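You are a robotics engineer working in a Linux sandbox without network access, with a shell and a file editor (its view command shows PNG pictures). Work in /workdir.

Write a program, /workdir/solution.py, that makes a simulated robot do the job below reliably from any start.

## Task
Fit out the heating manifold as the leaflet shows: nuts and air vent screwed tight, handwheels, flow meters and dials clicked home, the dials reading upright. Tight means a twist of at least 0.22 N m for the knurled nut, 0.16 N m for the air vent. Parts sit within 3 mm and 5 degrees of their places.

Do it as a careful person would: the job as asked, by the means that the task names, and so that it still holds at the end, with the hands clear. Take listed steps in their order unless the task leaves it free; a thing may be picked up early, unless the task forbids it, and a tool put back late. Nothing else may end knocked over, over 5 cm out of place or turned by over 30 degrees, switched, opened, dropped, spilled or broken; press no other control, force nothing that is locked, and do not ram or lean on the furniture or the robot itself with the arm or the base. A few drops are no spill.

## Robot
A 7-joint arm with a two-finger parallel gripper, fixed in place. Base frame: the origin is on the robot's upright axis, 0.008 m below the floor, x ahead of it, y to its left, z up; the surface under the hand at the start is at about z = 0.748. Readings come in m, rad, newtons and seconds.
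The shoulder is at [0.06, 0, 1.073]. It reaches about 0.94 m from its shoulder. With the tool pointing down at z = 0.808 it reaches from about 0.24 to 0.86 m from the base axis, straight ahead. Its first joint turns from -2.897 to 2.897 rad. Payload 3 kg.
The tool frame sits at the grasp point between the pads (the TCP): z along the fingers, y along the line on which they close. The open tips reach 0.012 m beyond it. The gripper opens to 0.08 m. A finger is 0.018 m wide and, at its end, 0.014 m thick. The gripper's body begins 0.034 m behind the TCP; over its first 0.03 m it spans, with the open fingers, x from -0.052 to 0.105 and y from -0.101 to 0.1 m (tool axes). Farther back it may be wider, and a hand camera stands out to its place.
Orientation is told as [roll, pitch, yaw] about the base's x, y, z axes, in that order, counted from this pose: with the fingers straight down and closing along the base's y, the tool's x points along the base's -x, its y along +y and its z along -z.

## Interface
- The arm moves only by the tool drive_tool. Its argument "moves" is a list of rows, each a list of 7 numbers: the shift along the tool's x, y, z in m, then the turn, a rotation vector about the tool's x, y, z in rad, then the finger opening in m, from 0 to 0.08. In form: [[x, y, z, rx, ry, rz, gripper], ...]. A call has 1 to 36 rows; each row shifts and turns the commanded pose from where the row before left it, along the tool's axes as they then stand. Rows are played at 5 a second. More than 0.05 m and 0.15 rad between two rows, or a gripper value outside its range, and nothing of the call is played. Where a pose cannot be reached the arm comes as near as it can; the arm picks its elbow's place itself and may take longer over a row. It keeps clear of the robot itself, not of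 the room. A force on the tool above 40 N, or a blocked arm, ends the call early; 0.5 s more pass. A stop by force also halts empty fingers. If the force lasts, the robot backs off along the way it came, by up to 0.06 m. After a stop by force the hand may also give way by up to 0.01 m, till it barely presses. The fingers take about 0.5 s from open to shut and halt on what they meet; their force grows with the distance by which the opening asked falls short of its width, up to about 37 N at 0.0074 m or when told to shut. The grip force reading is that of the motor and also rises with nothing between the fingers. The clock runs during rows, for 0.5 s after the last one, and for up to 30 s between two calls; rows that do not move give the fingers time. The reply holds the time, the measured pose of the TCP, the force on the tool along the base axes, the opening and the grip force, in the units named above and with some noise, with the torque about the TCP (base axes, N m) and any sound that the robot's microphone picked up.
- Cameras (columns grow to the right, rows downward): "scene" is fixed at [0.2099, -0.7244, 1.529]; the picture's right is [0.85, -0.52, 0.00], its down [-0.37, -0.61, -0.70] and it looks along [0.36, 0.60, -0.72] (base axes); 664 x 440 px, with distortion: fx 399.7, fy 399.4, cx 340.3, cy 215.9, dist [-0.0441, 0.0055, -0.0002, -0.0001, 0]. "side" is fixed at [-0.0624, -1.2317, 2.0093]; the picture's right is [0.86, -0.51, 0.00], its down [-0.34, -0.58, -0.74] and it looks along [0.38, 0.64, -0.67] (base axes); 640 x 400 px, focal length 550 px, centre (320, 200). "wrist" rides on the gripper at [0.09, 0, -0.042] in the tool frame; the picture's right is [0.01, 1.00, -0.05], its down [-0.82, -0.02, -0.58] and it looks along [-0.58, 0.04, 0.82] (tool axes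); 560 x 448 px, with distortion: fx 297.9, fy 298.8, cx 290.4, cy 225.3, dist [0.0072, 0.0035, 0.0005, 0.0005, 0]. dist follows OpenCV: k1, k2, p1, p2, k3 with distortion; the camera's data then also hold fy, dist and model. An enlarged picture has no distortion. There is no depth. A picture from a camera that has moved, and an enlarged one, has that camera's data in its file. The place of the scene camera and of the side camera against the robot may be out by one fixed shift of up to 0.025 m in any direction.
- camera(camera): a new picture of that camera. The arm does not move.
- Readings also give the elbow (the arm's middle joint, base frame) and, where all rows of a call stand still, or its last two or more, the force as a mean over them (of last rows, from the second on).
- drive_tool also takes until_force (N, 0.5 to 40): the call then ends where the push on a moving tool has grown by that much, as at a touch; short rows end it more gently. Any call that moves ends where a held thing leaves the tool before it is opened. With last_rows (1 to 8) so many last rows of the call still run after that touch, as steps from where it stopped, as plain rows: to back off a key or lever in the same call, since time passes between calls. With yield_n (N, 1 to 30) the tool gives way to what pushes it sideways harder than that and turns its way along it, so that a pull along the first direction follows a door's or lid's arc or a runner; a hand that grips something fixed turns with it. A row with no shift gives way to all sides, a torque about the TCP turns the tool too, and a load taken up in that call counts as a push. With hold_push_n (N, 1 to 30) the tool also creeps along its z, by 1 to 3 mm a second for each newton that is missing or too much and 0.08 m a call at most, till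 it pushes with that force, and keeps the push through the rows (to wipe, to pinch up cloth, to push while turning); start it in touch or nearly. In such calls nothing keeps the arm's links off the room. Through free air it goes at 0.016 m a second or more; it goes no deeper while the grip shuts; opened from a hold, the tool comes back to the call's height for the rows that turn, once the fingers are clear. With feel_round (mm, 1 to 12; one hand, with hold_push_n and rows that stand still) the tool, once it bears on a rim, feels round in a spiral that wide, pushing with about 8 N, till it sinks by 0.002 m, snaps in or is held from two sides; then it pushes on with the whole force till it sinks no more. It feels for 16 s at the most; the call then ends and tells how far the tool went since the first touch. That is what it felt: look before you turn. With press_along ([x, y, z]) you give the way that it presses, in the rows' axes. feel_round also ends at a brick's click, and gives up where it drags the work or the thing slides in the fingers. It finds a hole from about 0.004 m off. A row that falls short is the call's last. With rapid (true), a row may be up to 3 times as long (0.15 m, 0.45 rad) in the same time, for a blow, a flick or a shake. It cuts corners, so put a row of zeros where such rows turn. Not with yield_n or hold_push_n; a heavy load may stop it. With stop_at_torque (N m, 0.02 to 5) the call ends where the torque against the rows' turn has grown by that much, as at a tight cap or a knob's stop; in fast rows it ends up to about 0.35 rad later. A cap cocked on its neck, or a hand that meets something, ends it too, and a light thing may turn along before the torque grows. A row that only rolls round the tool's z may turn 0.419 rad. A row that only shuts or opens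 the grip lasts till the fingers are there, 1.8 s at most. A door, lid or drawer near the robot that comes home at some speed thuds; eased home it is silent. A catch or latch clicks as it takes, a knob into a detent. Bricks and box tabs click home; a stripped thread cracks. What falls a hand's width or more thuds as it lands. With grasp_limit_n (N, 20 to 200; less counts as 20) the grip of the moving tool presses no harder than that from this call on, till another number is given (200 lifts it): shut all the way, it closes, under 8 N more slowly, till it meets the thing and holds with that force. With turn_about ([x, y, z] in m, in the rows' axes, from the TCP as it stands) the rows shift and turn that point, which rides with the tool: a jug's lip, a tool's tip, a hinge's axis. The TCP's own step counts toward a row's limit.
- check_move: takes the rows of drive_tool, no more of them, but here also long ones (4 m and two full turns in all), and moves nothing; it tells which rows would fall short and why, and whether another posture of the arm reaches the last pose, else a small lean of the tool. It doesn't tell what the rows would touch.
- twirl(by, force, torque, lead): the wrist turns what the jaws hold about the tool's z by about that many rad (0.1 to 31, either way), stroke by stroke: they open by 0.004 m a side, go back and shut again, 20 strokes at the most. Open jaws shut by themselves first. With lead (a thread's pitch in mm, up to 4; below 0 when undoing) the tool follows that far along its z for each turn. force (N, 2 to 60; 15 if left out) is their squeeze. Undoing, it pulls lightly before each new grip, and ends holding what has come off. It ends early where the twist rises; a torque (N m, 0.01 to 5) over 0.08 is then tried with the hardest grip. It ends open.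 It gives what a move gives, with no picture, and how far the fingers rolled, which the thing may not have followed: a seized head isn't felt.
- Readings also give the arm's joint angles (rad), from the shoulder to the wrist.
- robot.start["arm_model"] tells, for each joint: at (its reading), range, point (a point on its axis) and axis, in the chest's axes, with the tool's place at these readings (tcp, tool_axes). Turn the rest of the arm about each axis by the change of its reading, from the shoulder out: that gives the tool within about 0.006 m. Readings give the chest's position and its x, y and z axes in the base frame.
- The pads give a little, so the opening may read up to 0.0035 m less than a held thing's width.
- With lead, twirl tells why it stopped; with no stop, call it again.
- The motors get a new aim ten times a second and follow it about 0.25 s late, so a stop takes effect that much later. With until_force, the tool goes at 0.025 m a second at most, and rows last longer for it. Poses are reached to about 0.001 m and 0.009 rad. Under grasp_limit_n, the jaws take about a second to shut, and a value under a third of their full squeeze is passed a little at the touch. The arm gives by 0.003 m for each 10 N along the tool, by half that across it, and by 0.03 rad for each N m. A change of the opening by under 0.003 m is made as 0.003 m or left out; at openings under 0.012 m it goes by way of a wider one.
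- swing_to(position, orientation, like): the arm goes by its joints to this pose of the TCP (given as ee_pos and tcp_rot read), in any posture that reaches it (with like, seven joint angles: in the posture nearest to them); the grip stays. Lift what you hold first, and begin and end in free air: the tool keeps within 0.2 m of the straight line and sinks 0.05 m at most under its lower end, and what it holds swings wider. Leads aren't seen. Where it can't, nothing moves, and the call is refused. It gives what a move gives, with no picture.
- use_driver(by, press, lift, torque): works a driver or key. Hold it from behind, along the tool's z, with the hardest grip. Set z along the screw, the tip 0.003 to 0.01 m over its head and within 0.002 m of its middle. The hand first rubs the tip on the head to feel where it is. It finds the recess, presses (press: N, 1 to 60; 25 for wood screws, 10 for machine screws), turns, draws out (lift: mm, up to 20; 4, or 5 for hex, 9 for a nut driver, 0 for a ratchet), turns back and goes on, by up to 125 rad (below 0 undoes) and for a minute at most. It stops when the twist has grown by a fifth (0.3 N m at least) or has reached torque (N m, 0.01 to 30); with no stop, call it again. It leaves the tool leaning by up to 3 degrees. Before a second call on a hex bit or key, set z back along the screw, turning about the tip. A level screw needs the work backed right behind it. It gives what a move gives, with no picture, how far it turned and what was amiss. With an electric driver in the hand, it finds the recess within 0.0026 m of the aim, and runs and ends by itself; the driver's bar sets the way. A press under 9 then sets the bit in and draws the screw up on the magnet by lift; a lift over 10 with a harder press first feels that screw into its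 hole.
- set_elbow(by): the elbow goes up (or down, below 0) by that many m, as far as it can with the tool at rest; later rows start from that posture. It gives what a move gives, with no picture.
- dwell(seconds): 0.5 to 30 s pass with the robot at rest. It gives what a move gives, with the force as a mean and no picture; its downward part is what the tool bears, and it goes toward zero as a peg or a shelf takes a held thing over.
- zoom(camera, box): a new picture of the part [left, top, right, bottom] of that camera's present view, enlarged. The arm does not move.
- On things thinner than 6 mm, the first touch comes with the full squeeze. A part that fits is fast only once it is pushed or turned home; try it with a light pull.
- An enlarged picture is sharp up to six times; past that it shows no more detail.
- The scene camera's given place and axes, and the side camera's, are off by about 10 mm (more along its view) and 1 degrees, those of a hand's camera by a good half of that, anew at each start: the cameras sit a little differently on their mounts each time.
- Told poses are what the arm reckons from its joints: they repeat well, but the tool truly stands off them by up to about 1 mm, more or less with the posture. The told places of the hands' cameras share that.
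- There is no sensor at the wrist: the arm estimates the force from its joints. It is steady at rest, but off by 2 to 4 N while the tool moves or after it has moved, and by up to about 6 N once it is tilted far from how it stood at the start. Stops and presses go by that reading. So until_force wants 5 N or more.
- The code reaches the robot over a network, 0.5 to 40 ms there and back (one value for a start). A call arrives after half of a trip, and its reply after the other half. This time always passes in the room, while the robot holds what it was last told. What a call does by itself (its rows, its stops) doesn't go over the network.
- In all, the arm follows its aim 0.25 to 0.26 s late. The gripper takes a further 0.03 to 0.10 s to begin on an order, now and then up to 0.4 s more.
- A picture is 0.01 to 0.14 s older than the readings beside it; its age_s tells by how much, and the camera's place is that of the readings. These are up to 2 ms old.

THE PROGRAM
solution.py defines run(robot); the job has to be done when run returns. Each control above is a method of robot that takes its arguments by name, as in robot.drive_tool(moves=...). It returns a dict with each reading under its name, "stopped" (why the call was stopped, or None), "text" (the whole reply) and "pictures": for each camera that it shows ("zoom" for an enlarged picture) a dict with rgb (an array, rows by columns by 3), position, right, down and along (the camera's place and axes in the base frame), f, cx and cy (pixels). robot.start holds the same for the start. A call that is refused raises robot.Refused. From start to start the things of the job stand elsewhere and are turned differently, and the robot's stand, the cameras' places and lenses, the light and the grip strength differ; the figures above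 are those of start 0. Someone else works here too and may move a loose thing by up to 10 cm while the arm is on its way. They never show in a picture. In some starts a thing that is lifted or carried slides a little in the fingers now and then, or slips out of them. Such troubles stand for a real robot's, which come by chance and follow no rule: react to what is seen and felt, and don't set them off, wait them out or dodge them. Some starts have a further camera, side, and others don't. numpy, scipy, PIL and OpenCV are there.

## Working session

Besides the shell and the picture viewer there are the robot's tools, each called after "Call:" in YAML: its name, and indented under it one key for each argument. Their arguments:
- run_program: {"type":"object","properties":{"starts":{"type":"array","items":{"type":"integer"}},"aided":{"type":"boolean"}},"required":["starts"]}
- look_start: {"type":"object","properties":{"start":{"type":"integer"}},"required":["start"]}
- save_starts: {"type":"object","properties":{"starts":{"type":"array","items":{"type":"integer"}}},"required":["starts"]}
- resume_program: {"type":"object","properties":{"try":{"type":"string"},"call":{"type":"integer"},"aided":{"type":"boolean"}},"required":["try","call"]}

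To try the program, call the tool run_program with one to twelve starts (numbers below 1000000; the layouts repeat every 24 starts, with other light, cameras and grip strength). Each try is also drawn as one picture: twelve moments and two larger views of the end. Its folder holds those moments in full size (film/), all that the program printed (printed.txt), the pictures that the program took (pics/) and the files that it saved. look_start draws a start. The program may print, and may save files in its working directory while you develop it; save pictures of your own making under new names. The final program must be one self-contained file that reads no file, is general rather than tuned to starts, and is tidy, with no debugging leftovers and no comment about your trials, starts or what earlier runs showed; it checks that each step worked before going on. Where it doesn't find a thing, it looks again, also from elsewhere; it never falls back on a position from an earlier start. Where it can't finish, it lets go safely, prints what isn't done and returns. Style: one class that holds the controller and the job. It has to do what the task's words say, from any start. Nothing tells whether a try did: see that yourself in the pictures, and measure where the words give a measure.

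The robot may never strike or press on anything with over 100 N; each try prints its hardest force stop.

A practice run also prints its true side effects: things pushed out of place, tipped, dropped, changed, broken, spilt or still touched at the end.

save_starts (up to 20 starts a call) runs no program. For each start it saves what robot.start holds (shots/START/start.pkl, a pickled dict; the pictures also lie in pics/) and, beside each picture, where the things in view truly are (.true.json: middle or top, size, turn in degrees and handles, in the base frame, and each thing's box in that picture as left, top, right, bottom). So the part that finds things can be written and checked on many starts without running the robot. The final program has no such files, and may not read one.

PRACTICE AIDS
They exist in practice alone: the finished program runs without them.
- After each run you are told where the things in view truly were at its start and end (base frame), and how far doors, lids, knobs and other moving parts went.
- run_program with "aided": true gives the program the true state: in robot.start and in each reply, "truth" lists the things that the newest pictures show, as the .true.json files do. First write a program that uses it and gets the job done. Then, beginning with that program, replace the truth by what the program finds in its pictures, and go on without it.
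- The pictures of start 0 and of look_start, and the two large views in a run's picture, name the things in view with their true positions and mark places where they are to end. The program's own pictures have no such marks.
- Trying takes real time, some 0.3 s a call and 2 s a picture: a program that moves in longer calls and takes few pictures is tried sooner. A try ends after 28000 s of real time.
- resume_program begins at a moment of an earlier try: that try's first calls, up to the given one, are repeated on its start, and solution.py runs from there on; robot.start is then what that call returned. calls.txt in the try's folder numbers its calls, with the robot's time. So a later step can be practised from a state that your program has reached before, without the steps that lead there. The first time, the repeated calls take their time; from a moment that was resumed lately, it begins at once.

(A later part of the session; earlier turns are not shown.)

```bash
                         [0, picture.get('fy', picture['f']), picture['cy'] - 0.5], [0, 0, 1]])
        maps = cv2.initUndistortRectifyMap(lens, np.float64(picture.get('dist', np.zeros(5))),
                                           None, lens, picture['rgb'].shape[1::-1], cv2.CV_32FC1)
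        rgb = cv2.remap(picture['rgb'], *maps, cv2.INTER_CUBIC, borderMode=cv2.BORDER_REPLICATE)
        axes = Rotation.from_matrix(np.c_[picture['right'], picture['down'], picture['along']])
        fingers = [(box_corners(box, 2) * MM + Y * self.opening / 2) * [1, side, 1]
                   for box in FINGER for side in (1, -1)]
        view = Record(rgb=rgb, lens=lens, told=(np.array(picture['position']), axes.as_matrix()),
                      edges=[edge_map(rgb, blur) for blur in (0.8, 2)],
                      fingers=[self.position + finger @ self.axes.T for finger in fingers])
        return self.remount(view)

    def remount(self, view):
        """Corrects a view's pose by what is known of the camera's mount."""
        eye, axes = view.told
        view.eye, view.axes = eye + axes @ self.mount[:3], axes @ rotation(self.mount[3:])
        return view

    def classify(self, view, centre):
        """Gives each pixel its log odds for each material; none where known things show."""
        known = silhouette(view, view.fingers + self.fixtures + self.blocks
                           + [self.body(part) for part in self.fitted])
        known = cv2.dilate(np.uint8(known), np.ones((7, 7))) > 0
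        pixels = np.dstack(np.indices(known.shape)[::-1])
        near = np.linalg.norm(unproject(view, pixels, centre[2]) - centre, axis=2) < 0.3
        bench = near & ~known if (near & ~known).sum() > 3000 else ~known
        tone = against_bench(view.rgb, bench)
        odds = np.dstack([-0.5 * (((tone - mean) / spread) ** 2).sum(2) - np.log(spread.prod())
                          for mean, spread in MATERIALS])
        bare = np.maximum(odds[..., BENCH], odds[..., SHADOW])
        floor = np.where(odds[..., BENCH] > 5, np.float32(-4), np.float32(-2))
        odds = np.maximum(odds - np.maximum(bare, -0.5)[..., None], floor[..., None])
        odds[..., BENCH] = odds[..., SHADOW] = np.clip(bare - 3, -4, 3)
        odds[known] = odds[[0, -1]] = odds[:, [0, -1]] = 0
        view.odds = odds
        return view

    @staticmethod
    def drop_surroundings(view):
        """Takes the odds from all that runs out of the picture: floor, walls, other benches."""
        things = np.uint8(view.odds[..., BRASS:].max(2) > 0)
        _, labels = cv2.connectedComponents(cv2.erode(things, np.ones((5, 5))))
        outer = np.setdiff1d(np.r_[labels[[4, -5]].ravel(), labels[:, [4, -5]].ravel()], 0)
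        view.odds[cv2.dilate(np.uint8(np.isin(labels, outer)), np.ones((9, 9))) > 0] = 0

    def blob(self, view, mask, size):
        """The pixel round which a mask is densest over a size in metres, and how dense."""
        blur = size * view.lens[0, 0] / (view.eye[2] - self.origin[2])
        _, density, _, pixel = cv2.minMaxLoc(cv2.GaussianBlur(np.float32(mask), (0, 0), blur))
        return density, np.array(pixel)

    @staticmethod
    def explain(views, solid):
        """Takes the odds from the pixels that a newly found thing accounts for."""
        for view in views:
            view.odds[cv2.dilate(np.uint8(silhouette(view, [solid])), np.ones((7, 7))) > 0] = 0

    def match_faces(self, views, faces, guess, span):
        """Finds (x, y, yaw, scale) of a flat-faced thing by colour, then by its first face."""
        corner, first, second, materials = map(np.array, zip(*faces))
        shares = np.c_[(np.arange(100) + 0.5) / 100, np.arange(100) * 0.618 % 1]
        sides, normals = np.stack([first, second], 1), np.cross(first, second)
        points = (corner[:, None] + shares @ sides).reshape(-1, 3)
        corners = (corner[:, None] + [(0, 0), (1, 0), (1, 1), (0, 1)] @ sides).reshape(-1, 3)

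        def placed(poses, shape):
            feet = np.insert(poses[:, :2], 2, self.origin[2], 1)
            return rotated(shape, turn(2, poses[:, 2])) * poses[:, 3, None, None] + feet[:, None]

        def evidence(poses):
            total, places = 0, placed(poses, points).reshape(len(poses), len(faces), -1, 3)
            for view in views:
                area = rotated(normals, turn(2, poses[:, 2])) * unit(view.eye - places.mean(2))
                odds = odds_at(view, places, materials[:, None]).mean(2)
                total = total + (np.maximum(area.sum(2), 0) * odds).sum(1)
            return total * (poses[:, 3] / MM) ** 2

        pose, weight = search(evidence, guess, span, 3000)
        rim = np.linspace(corners[:4], corners[[1, 2, 3, 0]], 40).reshape(-1, 3)
        along = np.tile(unit(corners[[1, 2, 3, 0]] - corners[:4]), (40, 1)) @ turn(2, pose[2]).T
        matches = [edge_match(view, placed(pose[None], rim)[0], along) for view in views]
        pose, _ = search(lambda poses: sum(match(placed(poses, rim)) for match in matches),
                         pose, np.minimum(span, [0.003, 0.003, 0.02, 0.01 * MM]), 500)
        return Record(pose=pose, evidence=weight, solid=placed(pose[None], corners)[0])

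    def body(self, part, every=25):
        """Points on the surface of a part where it is now."""
        frame = facing(part.foot, part.axis, SHOULDER)
        return part.foot + skin(part.kind)[0][::every] @ frame.T * self.scale

    def outline(self, view, kind, foot, axis):
        """Points and tangents of the edges that a round thing shows in a view."""
        frame = facing(foot, axis, view.eye)
        eye = (view.eye - foot) @ frame / self.scale
        points, tangents = [], []
        for (last_radius, last_height, _), (radius, height, _) in itertools.pairwise(
                PROFILES[kind] if kind in KINDS else PROFILES[kind][1:]):
            ring = turn(2, np.linspace(0, 2 * np.pi, int(5 * radius), endpoint=False))
            points.append(ring[:, :, 0] * radius + Z * height)
            tangents.append(ring[:, :, 1])
            if radius == last_radius < eye[0]:
                levels = np.arange(last_height + 0.6, height, 1.2 / unit(eye)[0])[:, None]
                for side in turn(2, np.arccos(radius / eye[0]) * np.array([1, -1]))[:, :, 0]:
                    points.append(side * radius + Z * levels)
                    tangents.append(Z * np.ones_like(levels))
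        points, tangents = np.concatenate(points), np.concatenate(tangents)
        seen = visible(kind, points, eye)
        return foot + points[seen] @ frame.T * self.scale, tangents[seen] @ frame.T

    def centre_on_edges(self, view, kind, foot, span):
        """Shifts an upright round thing sideways onto its edges; gives its foot and the match."""
        points, tangents = self.outline(view, kind, foot, Z)
        match = edge_match(view, points, tangents)
        shift, score = search(lambda shifts: match(points + shifts[:, None]),
                              np.zeros(3), [span, span, 0], 150)
        return foot + shift, score * in_picture(view, points).all()

    def colour_evidence(self, views, kind, feet, axes):
        """For poses of a part: its odds summed over its seen area in mm2, and that area."""
        evidence = area = 0
        for view in views:
            slant = np.degrees(np.arccos(np.clip((unit(view.eye - feet) * axes).sum(1), -1, 1)))
            points, materials, areas = (table[np.int32(slant / 10 + 0.5)]
                                        for table in patches(kind))
            places = feet[:, None] + rotated(points, facing(feet, axes, view.eye)) * self.scale
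            odds = odds_at(view, places, materials)
            evidence, area = evidence + (odds * areas).sum(1), area + ((odds != 0) * areas).sum(1)
        return evidence, area

    def resting(self, kind, tilt, poses):
        """Feet and axes of a part that rests on the bench, its middle at (x, y, heading)."""
        radius, height, _ = np.array(PROFILES[kind]).T
        lean = np.radians(tilt)
        axes = turn(2, poses[:, 2]) @ [np.sin(lean), 0, np.cos(lean)]
        level = self.origin[2] + (radius * np.sin(lean) - height * np.cos(lean)).max() * self.scale
        feet = poses[:, :2] - axes[:, :2] * middle_of(kind) * self.scale
        return np.insert(feet, 2, level, 1), axes

    def match_colours(self, views, kind, tilt, guess, span):
        def evidence(poses):
            return self.colour_evidence(views, kind, *self.resting(kind, tilt, poses))[0]

        pose, weight = search(evidence, guess, span, 250 if tilt % 180 else 50, rounds=4)
        return Record(kind=kind, tilt=tilt, pose=pose,
                      evidence=weight * (1 if tilt == KINDS[kind].rests[0] else 0.85))

    def match_edges(self, views, part, span=0.002):
        """Refines a resting part's pose, and rates it by its edges and its colours."""
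        (foot,), (axis,) = self.resting(part.kind, part.tilt, part.pose[None])
        pivot = np.r_[part.pose[:2], 0]
        outlines = [self.outline(view, part.kind, foot, axis) for view in views]
        matches = [(edge_match(view, *outline), outline[0] - pivot)
                   for view, outline in zip(views, outlines)]

        def score(changes):
            shifts = (pivot + changes * [1, 1, 0])[:, None]
            return np.mean([match(rotated(points, turn(2, changes[:, 2])) + shifts)
                            for match, points in matches], 0)

        change, part.edges = search(score, np.zeros(3),
                                    [span, span, 0.1 if part.tilt % 180 else 0], 300)
        part.pose = part.pose + change
        feet, axes = self.resting(part.kind, part.tilt, part.pose[None])
        evidence, area = self.colour_evidence(views, part.kind, feet, axes)
        part.foot, part.axis, part.colours = feet[0], axes[0], evidence[0] / (area[0] + 50)
        return part

    def identify(self, views, view, pixel):
        """The part and resting pose that best explain what shows round a pixel."""
        trials = []
        for kind in KINDS:
            for tilt in KINDS[kind].rests:
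                (foot,), (axis,) = self.resting(kind, tilt, np.zeros((1, 3)))
                middle = unproject(view, pixel, foot[2] + axis[2] * middle_of(kind) * self.scale)
                trials.append(self.match_colours(views, kind, tilt, middle * [1, 1, 0],
                                                 [0.012, 0.012, np.pi]))
        trials.sort(key=lambda part: -part.evidence)
        return max((self.match_edges(views, part) for part in trials[:3]),
                   key=lambda part: part.evidence * part.edges)

    def find_parts(self, views, centre, reach):
        """All parts that the views show within reach of a point."""
        parts = []
        for view in views:
            pixels = np.dstack(np.indices(view.rgb.shape[:2])[::-1])
            ground = unproject(view, pixels, self.origin[2] + 0.015)
            untried = np.linalg.norm((ground - centre)[..., :2], axis=2) < reach
            for _ in range(25):
                density, pixel = self.blob(view, untried & (view.odds[..., BRASS:].max(2) > 2),
                                           0.008)
                if density < 0.25:
                    break
                spot = ground[pixel[1], pixel[0]]
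                untried &= np.linalg.norm(ground - spot, axis=2) > 0.015
                near = [other for other in views if other is view or in_picture(other, spot)]
                part = self.identify(near, view, pixel)
                if part.evidence > 400 and part.colours > 1 and part.edges > 0.45:
                    parts.append(part)
                    self.explain(views, self.body(part))
        return parts

    # ---- Finding the manifold and the things round it

    def find_manifold(self):
        """Spots the manifold in any picture and returns a view of it from above."""
        given = (self.view_of(picture) for picture in self.robot.start['pictures'].values())
        swept = (self.visit(turn(2, yaw) @ [0.45, 0, self.origin[2] + 0.36], yaw)
                 for yaw in (0, 0.7, -0.7))
        for view in itertools.chain(given, swept):
            centre = unproject(view, view.lens[:2, 2], self.origin[2])
            found = self.match_faces([self.classify(view, centre)], MANIFOLD_FACES,
                                     [*centre[:2], heading(centre) - np.pi / 2, MM],
                                     [0.22, 0.22, 0.6, 0])
            x, y, yaw, _ = found.pose
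            if found.evidence < 20000 or not 0.4 < np.hypot(x, y) < 0.85:
                continue
            centre = np.array([x, y, self.origin[2]])
            view = self.visit(centre + 0.33 * Z, yaw - np.pi / 2, 0.6)
            found = self.match_faces([self.classify(view, centre)], MANIFOLD_FACES, found.pose,
                                     [0.08, 0.08, 0.1, 0.1 * MM])
            if found.evidence > 60000:
                self.origin[:2], self.scale = found.pose[:2], found.pose[3]
                self.frame = turn(2, found.pose[2])
                return view
        raise RuntimeError('the manifold was not found')

    def on_manifold(self, points):
        return self.origin + np.asarray(points) @ self.frame.T * self.scale

    def sight_sockets(self, view):
        """Which sockets a view shows, and the pixels of the middles of their rims."""
        feet = self.on_manifold(SOCKETS)
        points, tangents = (np.concatenate(column)[::3] for column in
                            zip(*(self.outline(view, 'socket', foot, Z) for foot in feet)))
        match = edge_match(view, points, tangents)

        def moved(changes, shape):
            turned = rotated(shape - self.origin, turn(2, changes[:, 3]))
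            return turned + self.origin + changes[:, None, :3]

        change, _ = search(lambda changes: match(moved(changes, points), coarse=True),
                           np.zeros(4), [0.018, 0.018, 0.025, 0.02], 6000)
        change, _ = search(lambda changes: match(moved(changes, points)),
                           change, [0.002, 0.002, 0.004, 0.01], 600)
        feet, scores = map(np.array, zip(*(self.centre_on_edges(view, 'socket', foot, 0.0015)
                                           for foot in moved(change[None], feet)[0])))
        rims = project(view, feet + RIM * self.scale * Z)
        return Record(told=view.told, lens=view.lens, sockets=SOCKETS[scores > 0.7],
                      pixels=rims[scores > 0.7])

    def adjust(self, sightings, bench, doubt):
        """Solves for the manifold's pose and size and the camera's mount; gives pixel errors."""
        prior = np.r_[self.origin[:2], bench, heading(self.frame[:, 0]), 1, np.zeros(6)]
        spread = np.array([1, 1, doubt, 1, 0.1, 0.005, 0.005, 0.012, 0.01, 0.01, 0.01])

        def errors(state):
            self.origin, self.frame = state[:3].copy(), turn(2, state[3])
            self.scale, self.mount = state[4] * MM, state[5:].copy()
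            return np.concatenate([project(self.remount(seen),
                                           self.on_manifold(seen.sockets + RIM * Z)) - seen.pixels
                                   for seen in sightings]).ravel()

        best = least_squares(lambda state: np.r_[errors(state) / 0.7, (state - prior) / spread],
                             prior, loss='soft_l1', x_scale=spread)
        return errors(best.x)

    def calibrate(self, overview):
        """Looks at the sockets from all round until the views agree on them."""
        sightings, bench = [self.sight_sockets(overview)], self.origin[2]
        stations = [(0, 0.14, np.pi), (0, 0.14, 1.6), (-0.05, 0.22, 0), (0, 0.14, -1.3),
                    (0, 0.14, 0), (0, 0.18, 0.8), (0, 0.18, 2.4), (-0.03, 0.18, -0.6)]
        self.adjust(sightings, bench, 0.01)
        for offset, height, yaw in stations:
            view = self.visit(self.origin + self.frame @ [0, offset, height],
                              heading(self.frame[:, 1]) + yaw)
            sightings.append(self.sight_sockets(view))
            errors = self.adjust(sightings, bench, 0.01)
            count = sightings[-1].pixels.size
            if count < 8 or np.median(np.abs(errors[-count:])) > 1.5:
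                sightings.pop()
                self.adjust(sightings, bench, 0.01)
            if len(sightings) == 6:
                return sightings
        raise RuntimeError('the views of the manifold do not agree')

    def touch_bench(self):
        """The height of the bench, felt with the fingertips on a free spot."""
        spot, axes = self.spots[0], turn(2, heading(self.frame[:, 1])) @ DOWN
        self.jaws = 0.02
        self.go(np.r_[spot[:2], self.position[2]], axes, within=0.01)
        self.go(spot + (FINGERTIP + 0.03) * Z, within=0.01)
        if not self.feel_down(spot + (FINGERTIP - 0.008) * Z, force=6, speed=0.008):
            raise RuntimeError('the bench is not where it was seen')
        self.read(self.robot.dwell(seconds=0.5))
        return self.position[2] - FINGERTIP

    def survey(self, attempt=0, overview=None):
        """Looks over the bench from above and finds all loose things; each attempt elsewhere."""
        self.rise()
        sideways, forwards = [(0, 0), (0.08, -0.08), (-0.08, 0.04)][attempt % 3]
        views = [self.remount(overview)] if overview else []
        for x in (-0.33, 0.33) if overview else (-0.33, 0, 0.33):
            position = self.origin + self.frame @ [x + sideways, forwards - abs(x) / 8, 0.33]
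            yaw = heading(self.frame[:, 1] + unit(position * [1, 1, 0])) + np.pi
            views.append(self.visit(position, yaw, 0.6))
        self.take_stock(views)

    def take_stock(self, views):
        """Finds the leaflet, the wooden blocks and the parts in views from above."""
        self.blocks = []
        for view in views:
            self.classify(view, (self.origin + np.r_[view.eye[:2], self.origin[2]]) / 2)
        if len(self.fixtures) == len(MANIFOLD):
            guess = [*self.on_manifold([0, 300, 0])[:2], heading(self.frame[:, 0]), MM]
            leaflet = self.match_faces(views, LEAFLET_FACES, guess, [0.15, 0.15, 0.25, 0.07 * MM])
            self.fixtures.append(leaflet.solid)
            self.explain(views, leaflet.solid)
        for view in views:
            self.drop_surroundings(view)
        for view in views * 2:
            density, pixel = self.blob(view, view.odds[..., WOOD] > 2, 0.04)
            if density > 0.12:
                guess = [*unproject(view, pixel, self.origin[2] + 0.02)[:2], 0, self.scale]
                block = max((self.match_faces(views, faces, guess, [0.04, 0.04, np.pi / 2, 0])
                             for faces in BLOCK_FACES), key=lambda found: found.evidence)
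                if block.evidence > 12000:
                    self.blocks.append(block.solid)
                    self.explain(views, block.solid)
        self.parts = self.find_parts(views, self.origin, 0.68)
        self.map_obstacles()

    def read_labels(self, view):
        """The handwheels in the order of the colours of the circuits' labels."""
        label = box_points([(-20, 20, LABEL_Y - 7, LABEL_Y + 7, 8, 8)], 1)

        def agreement(order):
            return sum((odds_at(view, self.on_manifold(label + x * X), WHEEL_COLOURS[name]) > 0)
                       .sum() for x, name in zip(CIRCUITS, order))
        return max(itertools.permutations(WHEEL_COLOURS), key=agreement)

    def read_dial(self, view, dial):
        """The direction of the top of a standing dial's scale, from its red needle at zero."""
        hub = dial.foot + PROFILES[dial.kind][-1][1] * self.scale * Z
        size = np.array(view.rgb.shape[1::-1])
        middle = np.clip(project(view, hub), size / 7, size * 6 / 7)
        box = np.int32(np.r_[middle - size / 7, middle + size / 7]).tolist()
        close = self.view_of(self.robot.zoom(camera='wrist', box=box)['pictures']['zoom'])
        redness = np.log(np.float32(close.rgb) + 20) @ np.float32([1, -0.5, -0.5])
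        redness = cv2.GaussianBlur(redness, (0, 0), 2)
        needle = np.arange(3, 14, 0.25)[:, None] * X

        def score(lines):
            points = rotated(needle + lines[:, 1, None, None] * Y, turn(2, lines[:, 0]))
            return sample(close, redness, hub + points * self.scale).mean(1)

        (angle, _), peak = search(score, [0, 0], [np.pi, 1], 1500, rounds=10)
        if peak < score(np.array([[angle + 2, 0]]))[0] + 0.08:
            raise RuntimeError(f'the needle of the {dial.kind} was not seen')
        return turn(2, angle - NEEDLE_FROM_UP) @ X

E
cat > src/d_plan.py <<'E'
    # ---- Planning

    def cells(self, points):
        """Rows and columns of the height map under points."""
        index = np.int32((points[..., :2] - self.origin[:2] + MAP_REACH) / CELL + 0.5)
        index = np.clip(index, 0, int(2 * MAP_REACH / CELL))
        return index[..., 1], index[..., 0]

    def map_obstacles(self, without=None):
        """Maps the height of all but one part above the bench, and picks free spots on it."""
        heights = np.zeros((int(2 * MAP_REACH / CELL) + 1,) * 2, np.float32)
        slices = []
        for solid in self.fixtures + self.blocks:
            first, second = np.triu_indices(len(solid))
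            points = np.linspace(solid[first], solid[second], 50).reshape(-1, 3)
            levels = np.arange(solid[:, 2].max(), solid[:, 2].min(), -0.005)
            slices += [(level, points[points[:, 2] > level - 0.008]) for level in levels]
        for level, points in sorted(slices, key=lambda item: item[0]):
            hull = cv2.convexHull(np.stack(self.cells(points)[::-1], 1))
            cv2.fillConvexPoly(heights, hull, level - self.origin[2])
        for part in self.parts + self.fitted:
            if part is not without:
                points = self.body(part, every=1)
                np.maximum.at(heights, self.cells(points), points[:, 2] - self.origin[2])
        self.heights = []
        for margin in MARGINS:
            disc = cv2.getStructuringElement(cv2.MORPH_ELLIPSE, (2 * round(margin / CELL) + 1,) * 2)
            self.heights.append(cv2.dilate(heights + np.float32(margin) * (heights > 0), disc))
        space = cv2.distanceTransform(np.uint8(heights == 0), cv2.DIST_L2, 3) * CELL
        spots = self.origin + box_points([(-350, 350, -230, -50, 0, 0)], 20) @ self.frame.T * MM
        merit = (np.minimum(space[self.cells(spots)], 0.11)
                 - 0.2 * np.abs(np.linalg.norm(spots[:, :2], axis=1) - 0.5))
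        self.spots = []
        for _ in range(4):
            self.spots.append(spots[merit.argmax()])
            merit[np.linalg.norm(spots - self.spots[-1], axis=1) < 0.07] = -1

    def room(self, points):
        """How many of the margins lie between these points and the obstacles."""
        if self.heights is None:
            return len(MARGINS)
        cells, levels = self.cells(points), points[:, 2] - self.origin[2]
        return next((count for count in range(len(MARGINS), 0, -1)
                     if (levels > self.heights[count - 1][cells]).all()), 0)

    def fingers(self, opening):
        finger = self.finger_points + Y * opening / 2
        return np.r_[finger, finger * [1, -1, 1]]

    def hand_room(self, position, axes, opening):
        """The room round the hand, from 0 (touching) to 3; its body needs more than a finger."""
        fingers = self.room(position + self.fingers(opening) @ axes.T)
        return fingers and max(0, min(fingers, self.room(
            position - 0.003 * Z + self.hand_points @ axes.T) - 2))

    def reach(self, position, axes, from_above=True):
        """The best posture in which to come to a pose, and its cost; None if there is none."""
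        postures = inverse(position, axes)
        starts = inverse(self.overhead(position, axes), axes) if from_above else postures
        if not len(postures) or not len(starts):
            return None
        _, _, elbows, wrists = forward(postures)
        slack = np.minimum(postures - JOINT_RANGE[:, 0], JOINT_RANGE[:, 1] - postures)
        costs = (np.abs(postures) @ [0, 0, 0.5, 0, 0.15, 0, 0]
                 + 3 * np.maximum(0.4 - slack, 0).sum(1) + 3 * np.maximum(1 - postures[:, 3], 0))
        ball = unit(box_points([(-1, 1, -1, 1, -1, -0.1)], 0.5)) * 0.065
        for index in np.argsort(costs)[:6]:
            changes = np.abs(starts - postures[index]).max(1)
            links = np.r_[np.linspace(elbows[index], wrists[index], 6),
                          [position - WRIST_TO_TOOL[2] * axes[:, 2]]]
            if changes.min() < 0.9 and self.room((links[:, None] + ball).reshape(-1, 3)) > 3:
                return Record(posture=starts[changes.argmin()], cost=costs[index])
        return None

    def grips(self, part):
        """Tool poses in which the pads hold a resting part well, free of obstacles or not."""
        holds = [(2 * radius, *band) for radius, *band in KINDS[part.kind].holds]
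        if part.tilt % 180:
            ways = list(itertools.product((0, 180), (0, 8, -8, 16, -16), holds))
            length = PROFILES[part.kind][-1][1]
            ways += [(yaw, 0, (length, None, None, length / 2)) for yaw in (90, 270)]
            bearing = part.pose[2]
        else:
            ways = list(itertools.product(range(0, 360, 15), (0,), holds))
            bearing = heading(getattr(part, 'up', self.frame[:, 1]))
        for (yaw, roll, (width, low, high, level)), pitch, gap in itertools.product(
                ways, range(-50, 51, 5), (0.007, 0.003)):
            axes = (rotation(part.axis * np.radians(roll)) @ turn(2, bearing + np.radians(yaw))
                    @ turn(1, np.radians(pitch)) @ DOWN)
            opening = min(width * self.scale + 2 * gap, WIDE_OPEN)
            position = part.foot + part.axis * level * self.scale
            depth = np.abs(axes[2]) @ [0.009, opening / 2 + 0.014, FINGERTIP]
            position = position + unit(Z - axes[:, 1] * axes[2, 1]) * max(
                0, self.origin[2] + depth + 0.002 - position[2])
            foot, axis = (part.foot - position) @ axes, part.axis @ axes
            contact = 8
            if low is not None:
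                band = foot + np.arange(low + 0.5, high)[:, None] * axis * self.scale
                contact = (np.abs(band[:, ::2] - [0, 0.0025]) < 0.0085).all(1).sum()
            if contact >= 5:
                cost = (0.15 * max(0, 12 - contact) + abs(roll) / 12 + abs(pitch) / 60
                        + 0.7 * (gap < 0.005))
                yield Record(kind=part.kind, position=position, axes=axes, opening=opening,
                             width=width * self.scale, foot=foot, axis=axis, cost=cost,
                             up=turn(2, bearing) @ X @ axes, level=level)

    def placing(self, grip, target):
        """The best pose in which a grip brings its part to a seat, or at some tilt to the bench.

        The target has the part's foot (None for any free spot) and its tilt (None for as it lay).
        """
        lean = np.arctan2(grip.axis[0], -grip.axis[2])
        if target.tilt is None:
            attitude, tilt = grip.axes, np.degrees(np.arccos(np.clip(grip.axes[2] @ grip.axis, -1, 1)))
        else:
            tilt = target.tilt
            attitude = turn(1, lean - np.copysign(np.radians(tilt), lean)) @ DOWN
        yaws = np.radians(np.arange(-180, 180, 20))
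        if target.foot is not None and grip.kind in DIALS:
            yaws = [-heading(attitude @ grip.up)]
        for spot in self.spots if target.foot is None else [target.foot]:
            options = []
            for yaw in yaws:
                axes = turn(2, heading(self.frame[:, 1]) + yaw) @ attitude
                foot, cost = spot, 0.25 * abs(yaw)
                if target.foot is None:
                    pose = np.r_[spot[:2], heading(axes @ grip.axis)]
                    (foot,), (axis,) = self.resting(grip.kind, tilt, pose[None])
                    cost = 2 * abs(axis @ self.frame[:, 1])
                position = foot - axes @ grip.foot
                room = self.hand_room(position + 0.001 * Z, axes, grip.width + 0.012)
                reach = room and self.reach(position, axes)
                if reach:
                    options.append(Record(position=position, axes=axes, posture=reach.posture,
                                          cost=cost + reach.cost - 0.8 * room))
            if options:
                return min(options, key=lambda option: option.cost)
        return None

    @staticmethod
    def suits(grip, target):
        """Whether a grip is of the sort that can serve a target."""
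        lean = np.degrees(np.arccos(np.clip(-grip.axis[2], -1, 1)))
        if target.tilt is None:
            return True
        if abs(grip.axis[1]) > 0.5:
            return False
        if target.foot is None:
            return abs(lean - target.tilt) < 66
        return lean < 80 and grip.level > 30 if grip.kind == 'flow meter' else lean < 1

    def plan(self, part, seat):
        """A grip and a target for a part: its seat if possible, else a better lie on the bench."""
        self.map_obstacles(without=part)
        targets = [Record(foot=seat, tilt=0), Record(foot=None, tilt=0)]
        targets += [Record(foot=None, tilt=90)] * (part.tilt == 180)
        targets += [Record(foot=None, tilt=None)]
        grips = sorted(self.grips(part), key=lambda grip: grip.cost)
        for least, target in itertools.product((2, 1), targets):
            best = None
            for grip in grips:
                if not self.suits(grip, target) or best and grip.cost > best.cost:
                    continue
                if not hasattr(grip, 'room'):
                    grip.room = self.hand_room(grip.position, grip.axes, grip.opening)
                    grip.reach = grip.room and self.reach(grip.position, grip.axes)
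                if grip.room < least or not grip.reach:
                    continue
                cost = grip.cost + grip.reach.cost + 0.8 * (3 - grip.room)
                place = not (best and cost > best.cost) and self.placing(grip, target)
                if place and not (best and cost + place.cost + 2.4 > best.cost):
                    best = Record(grip=grip, target=target, cost=cost + place.cost + 2.4)
            if best:
                return best
        return None

E
cat > dev/load.py <<'E'
import glob,sys,pickle,time,os
sys.path[:0]=['/workdir']
os.environ.setdefault('OPENBLAS_NUM_THREADS','1')
SRC=''.join(open(f).read() for f in sorted(glob.glob('/workdir/src/*.py')))
open('/workdir/tmp/all.py','w').write(SRC)
exec(compile(SRC,'/workdir/tmp/all.py','exec'))
from mont import mont
np.set_printoptions(precision=2,suppress=True,linewidth=200)
def kind_of(t): return {'dial thermometer':'thermometer'}.get(t['name'],t['name'])
def reading(p,R,o,q=None): return {'ee_pos':p,'tcp_rot':Rotation.from_matrix(R@DOWN).as_euler('xyz'),'opening':o,'joint angles':q if q is not None else np.zeros(7),'stopped':None}
def draw(f,v,parts,k=1,solids=()):
    im=cv2.resize(v.rgb[...,::-1],None,fx=k,fy=k,interpolation=cv2.INTER_CUBIC)
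    for p in parts:
        P=f.outline(v,p.kind,p.foot,p.axis)[0]; q=np.int32((project(v,P[in_picture(v,P)])+.5)*k); im[q[:,1],q[:,0]]=(255,0,255)
    for s in solids:
        cv2.drawContours(im,[c*k for c in cv2.findContours(np.uint8(silhouette(v,[s])),0,1)[0]],-1,(0,0,255))
    return im
E
cat > dev/t_survey.py <<'E'
exec(open('/workdir/dev/load.py').read())
L=[];W={}
for s in map(int,sys.argv[1:]):
    lg=pickle.load(open(f'runs/009_start{s}/log.pkl','rb')); t0=time.time()
    f=ManifoldFitter(Record(start=dict(reading(lg[0]['p'],lg[0]['R'],.08),pictures={'scene':lg[0],'wrist':lg[1]})))
    seq=iter((2,5,6,9,8,7,3,4)); V=[]
    def visit(*a):
        l=lg[next(seq)]; f.read(reading(l['p'],l['R'],l['opening'],l['q'])); V.append(f.view_of(l)); return V[-1]
    f.visit=visit; f.rise=lambda:None; mf=f.match_faces; ev=[]
    def m2(*a): r=mf(*a); ev.append(int(r.evidence/1000)); return r
    f.match_faces=m2
    ov=f.find_manifold(); S=f.calibrate(ov); order=f.read_labels(f.remount(ov)); e=f.adjust(S,lg[-1]['p'][2]-.012,1e-4); t1=time.time()
    f.fixtures=[f.on_manifold(box_corners(b)) for b in MANIFOLD]; f.survey(overview=ov)
    T=[]
    for l in lg:
        for t in l.get('truth') or []:
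            if not any(np.allclose(o['centre'],t['centre'],atol=.003) for o in T): T.append(t)
    out=[];used=[];Q=[]
    for t in T:
        c=np.array(t['centre'][:2])
        if kind_of(t) in KINDS:
            cs=[(np.linalg.norm((p.foot+p.axis*PROFILES[p.kind][-1][1]/2*f.scale)[:2]-c)*1000,i) for i,p in enumerate(f.parts)]; d,i=min(cs); p=f.parts[i]
            if d<10: used.append(i)
            if d>2 or p.kind!=kind_of(t) or abs(p.tilt-t['tilt'])>3: out.append(f"{t['name']} {d:.1f} as {p.kind} {p.tilt}")
            else: Q.append((d,p.evidence,p.colours,p.edges))
        else: out.append('%s %.1f'%(t['name'][:5],min(np.linalg.norm((b[:,:2].max(0)+b[:,:2].min(0))/2-c)*1000 for b in f.blocks+f.fixtures[-1:])))
    out+=[f'EXTRA {p.kind} {p.tilt} {p.evidence:.0f} {p.colours:.1f} {p.edges:.2f}' for i,p in enumerate(f.parts) if i not in used]
    print(s,ev,[o[0] for o in order],'%.3f rms %.2f'%(f.scale*1000,e.std()),len(f.blocks),out,np.min(Q,0)[1:],'%.0f+%.0fs'%(t1-t0,time.time()-t1),flush=True)
    L+=[draw(f,v,f.parts,1,f.blocks+f.fixtures[-1:]) for v in (V[-2],ov,V[-1])]
    pickle.dump({k:getattr(f,k) for k in 'origin frame scale mount fixtures blocks parts'.split()},open(f'tmp/world{s%24}.pkl','wb'))
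mont(L,f'tmp/s{sys.argv[1]}.png',3,1)
E
python3 dev/t_survey.py 0 1 2 27 4 5 & python3 dev/t_survey.py 6 31 8 9 10 11; wait
```

```text
6 [115, 150, 1579, 47, 19, 12, 18, -10, -1] ['b', 'g', 'y'] 0.966 rms 0.28 2 ['blue handwheel 131.7 as valve insert 0', 'dial thermometer 4.5 as knurled nut 0', 'leafl 13.3', 'valve 0.5', 'meter 0.7'] [2230.43    2.64    0.73] 3+6s
0 [110, 154, 857, -18, -5, 43, 16, 42, 23, -18, -5, -18, -4] ['b', 'g', 'y'] 1.003 rms 0.29 2 ['valve 0.4', 'leafl 10.5', 'meter 1.0'] [1704.74    2.47    0.85] 3+9s
31 [94, 131, 1453, 91, 44, 48, 17, -22, -6, -22, -6] ['b', 'g', 'y'] 0.983 rms 0.22 2 ['leafl 9.0', 'valve 1.1', 'meter 0.7'] [1548.9     2.75    0.76] 3+8s
1 [80, 133, 1326, -8, -3, 15, 19, 10, 18, -8, -3, -9, -4] ['b', 'g', 'y'] 0.936 rms 0.24 2 ['green handwheel 2.1 as green handwheel 0', 'yellow handwheel 2.3 as yellow handwheel 0', 'flow meter 3.5 as flow meter 99', 'flow meter 2.2 as flow meter 99', 'pressure gauge 2.3 as pressure gauge 0', 'air vent 80.4 as thermometer 0', 'leafl 17.6', 'valve 1.5', 'meter 1.5', 'EXTRA thermometer 90 4343 6.1 0.59', 'EXTRA pressure gauge 90 2460 5.2 0.61', 'EXTRA thermometer 90 1663 5.3 0.50'] [2982.5     3.25    0.78] 3+9s
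8 [76, 125, 1027, 41, 16, 40, 16] ['b', 'g', 'y'] 0.935 rms 0.21 2 ['valve insert 5.8 as valve insert 0', 'air vent 5.5 as yellow handwheel 0', 'leafl 7.9', 'valve 0.9', 'meter 0.8', 'EXTRA pressure gauge 90 1886 2.6 0.61'] [3215.06    3.04    1.04] 3+6s
2 [113, 167, 1371, 59, 27, 57, 23, -4, -1] ['b', 'g', 'y'] 1.053 rms 0.24 2 ['valve insert 2.4 as valve insert 0', 'pressure gauge 2.0 as pressure gauge 0', 'dial thermometer 2.1 as thermometer 0', 'leafl 7.8', 'valve 1.2', 'meter 0.6'] [3331.19    2.59    0.75] 3+7s
9 [98, 116, 1233, 83, 46, 42, 17, -17, -5, -17, -5] ['b', 'g', 'y'] 0.926 rms 0.23 2 ['knurled nut 129.3 as valve insert 0', 'dial thermometer 72.4 as green handwheel 0', 'air vent 6.8 as air vent 90', 'leafl 10.3', 'valve 0.4', 'meter 0.4'] [1452.28    3.18    0.83] 3+8s
27 [80, 139, 1480, 37, 16, 38, 19, -6, -3] ['b', 'g', 'y'] 1.032 rms 0.24 2 ['valve insert 2.4 as valve insert 0', 'knurled nut 2.1 as knurled nut 0', 'flow meter 2.2 as flow meter 99', 'leafl 6.5', 'valve 1.3', 'meter 0.5'] [1673.6     3.13    0.88] 3+7s
10 [80, 149, 1224, 97, 44, 51, 19, -10, -4, -10, -2, -10, -2, -10, -4] ['b', 'g', 'y'] 0.993 rms 0.25 2 ['valve insert 94.8 as valve insert 0', 'valve 0.3', 'leafl 9.6', 'meter 0.8'] [1913.81    2.9     0.68] 3+11s
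4 [75, 142, 1153, 44, 18, 43, 20, -12, -4, -14, -4] ['b', 'g', 'y'] 0.968 rms 0.25 2 ['air vent 5.3 as air vent 90', 'leafl 10.5', 'valve 1.0', 'meter 1.0'] [3390.49    3.01    0.85] 3+9s
5 [105, 142, 861, 102, 50, 54, 22, -27, -13] ['b', 'g', 'y'] 1.031 rms 0.28 2 ['flow meter 2.2 as flow meter 99', 'air vent 2.8 as air vent 90', 'leafl 11.9', 'valve 2.1', 'meter 1.1'] [1838.66    2.63    0.69] 3+6s
11 [93, 149, 1263, 90, 45, 45, 17, -13, -4, -14, -4, -13, -4] ['b', 'g', 'y'] 0.983 rms 0.30 2 ['leafl 12.2', 'valve 0.8', 'meter 1.4'] [1762.31    2.93    0.61] 3+9s
```

```bash
cd /workdir && python3 -c "
import cv2,numpy as np
a=cv2.imread('tmp/s0.png');b=cv2.imread('tmp/s6.png')
cv2.imwrite('tmp/a.png',np.vstack([a[448:896],b[896:2240]]))"
```

```text
(no output)
```

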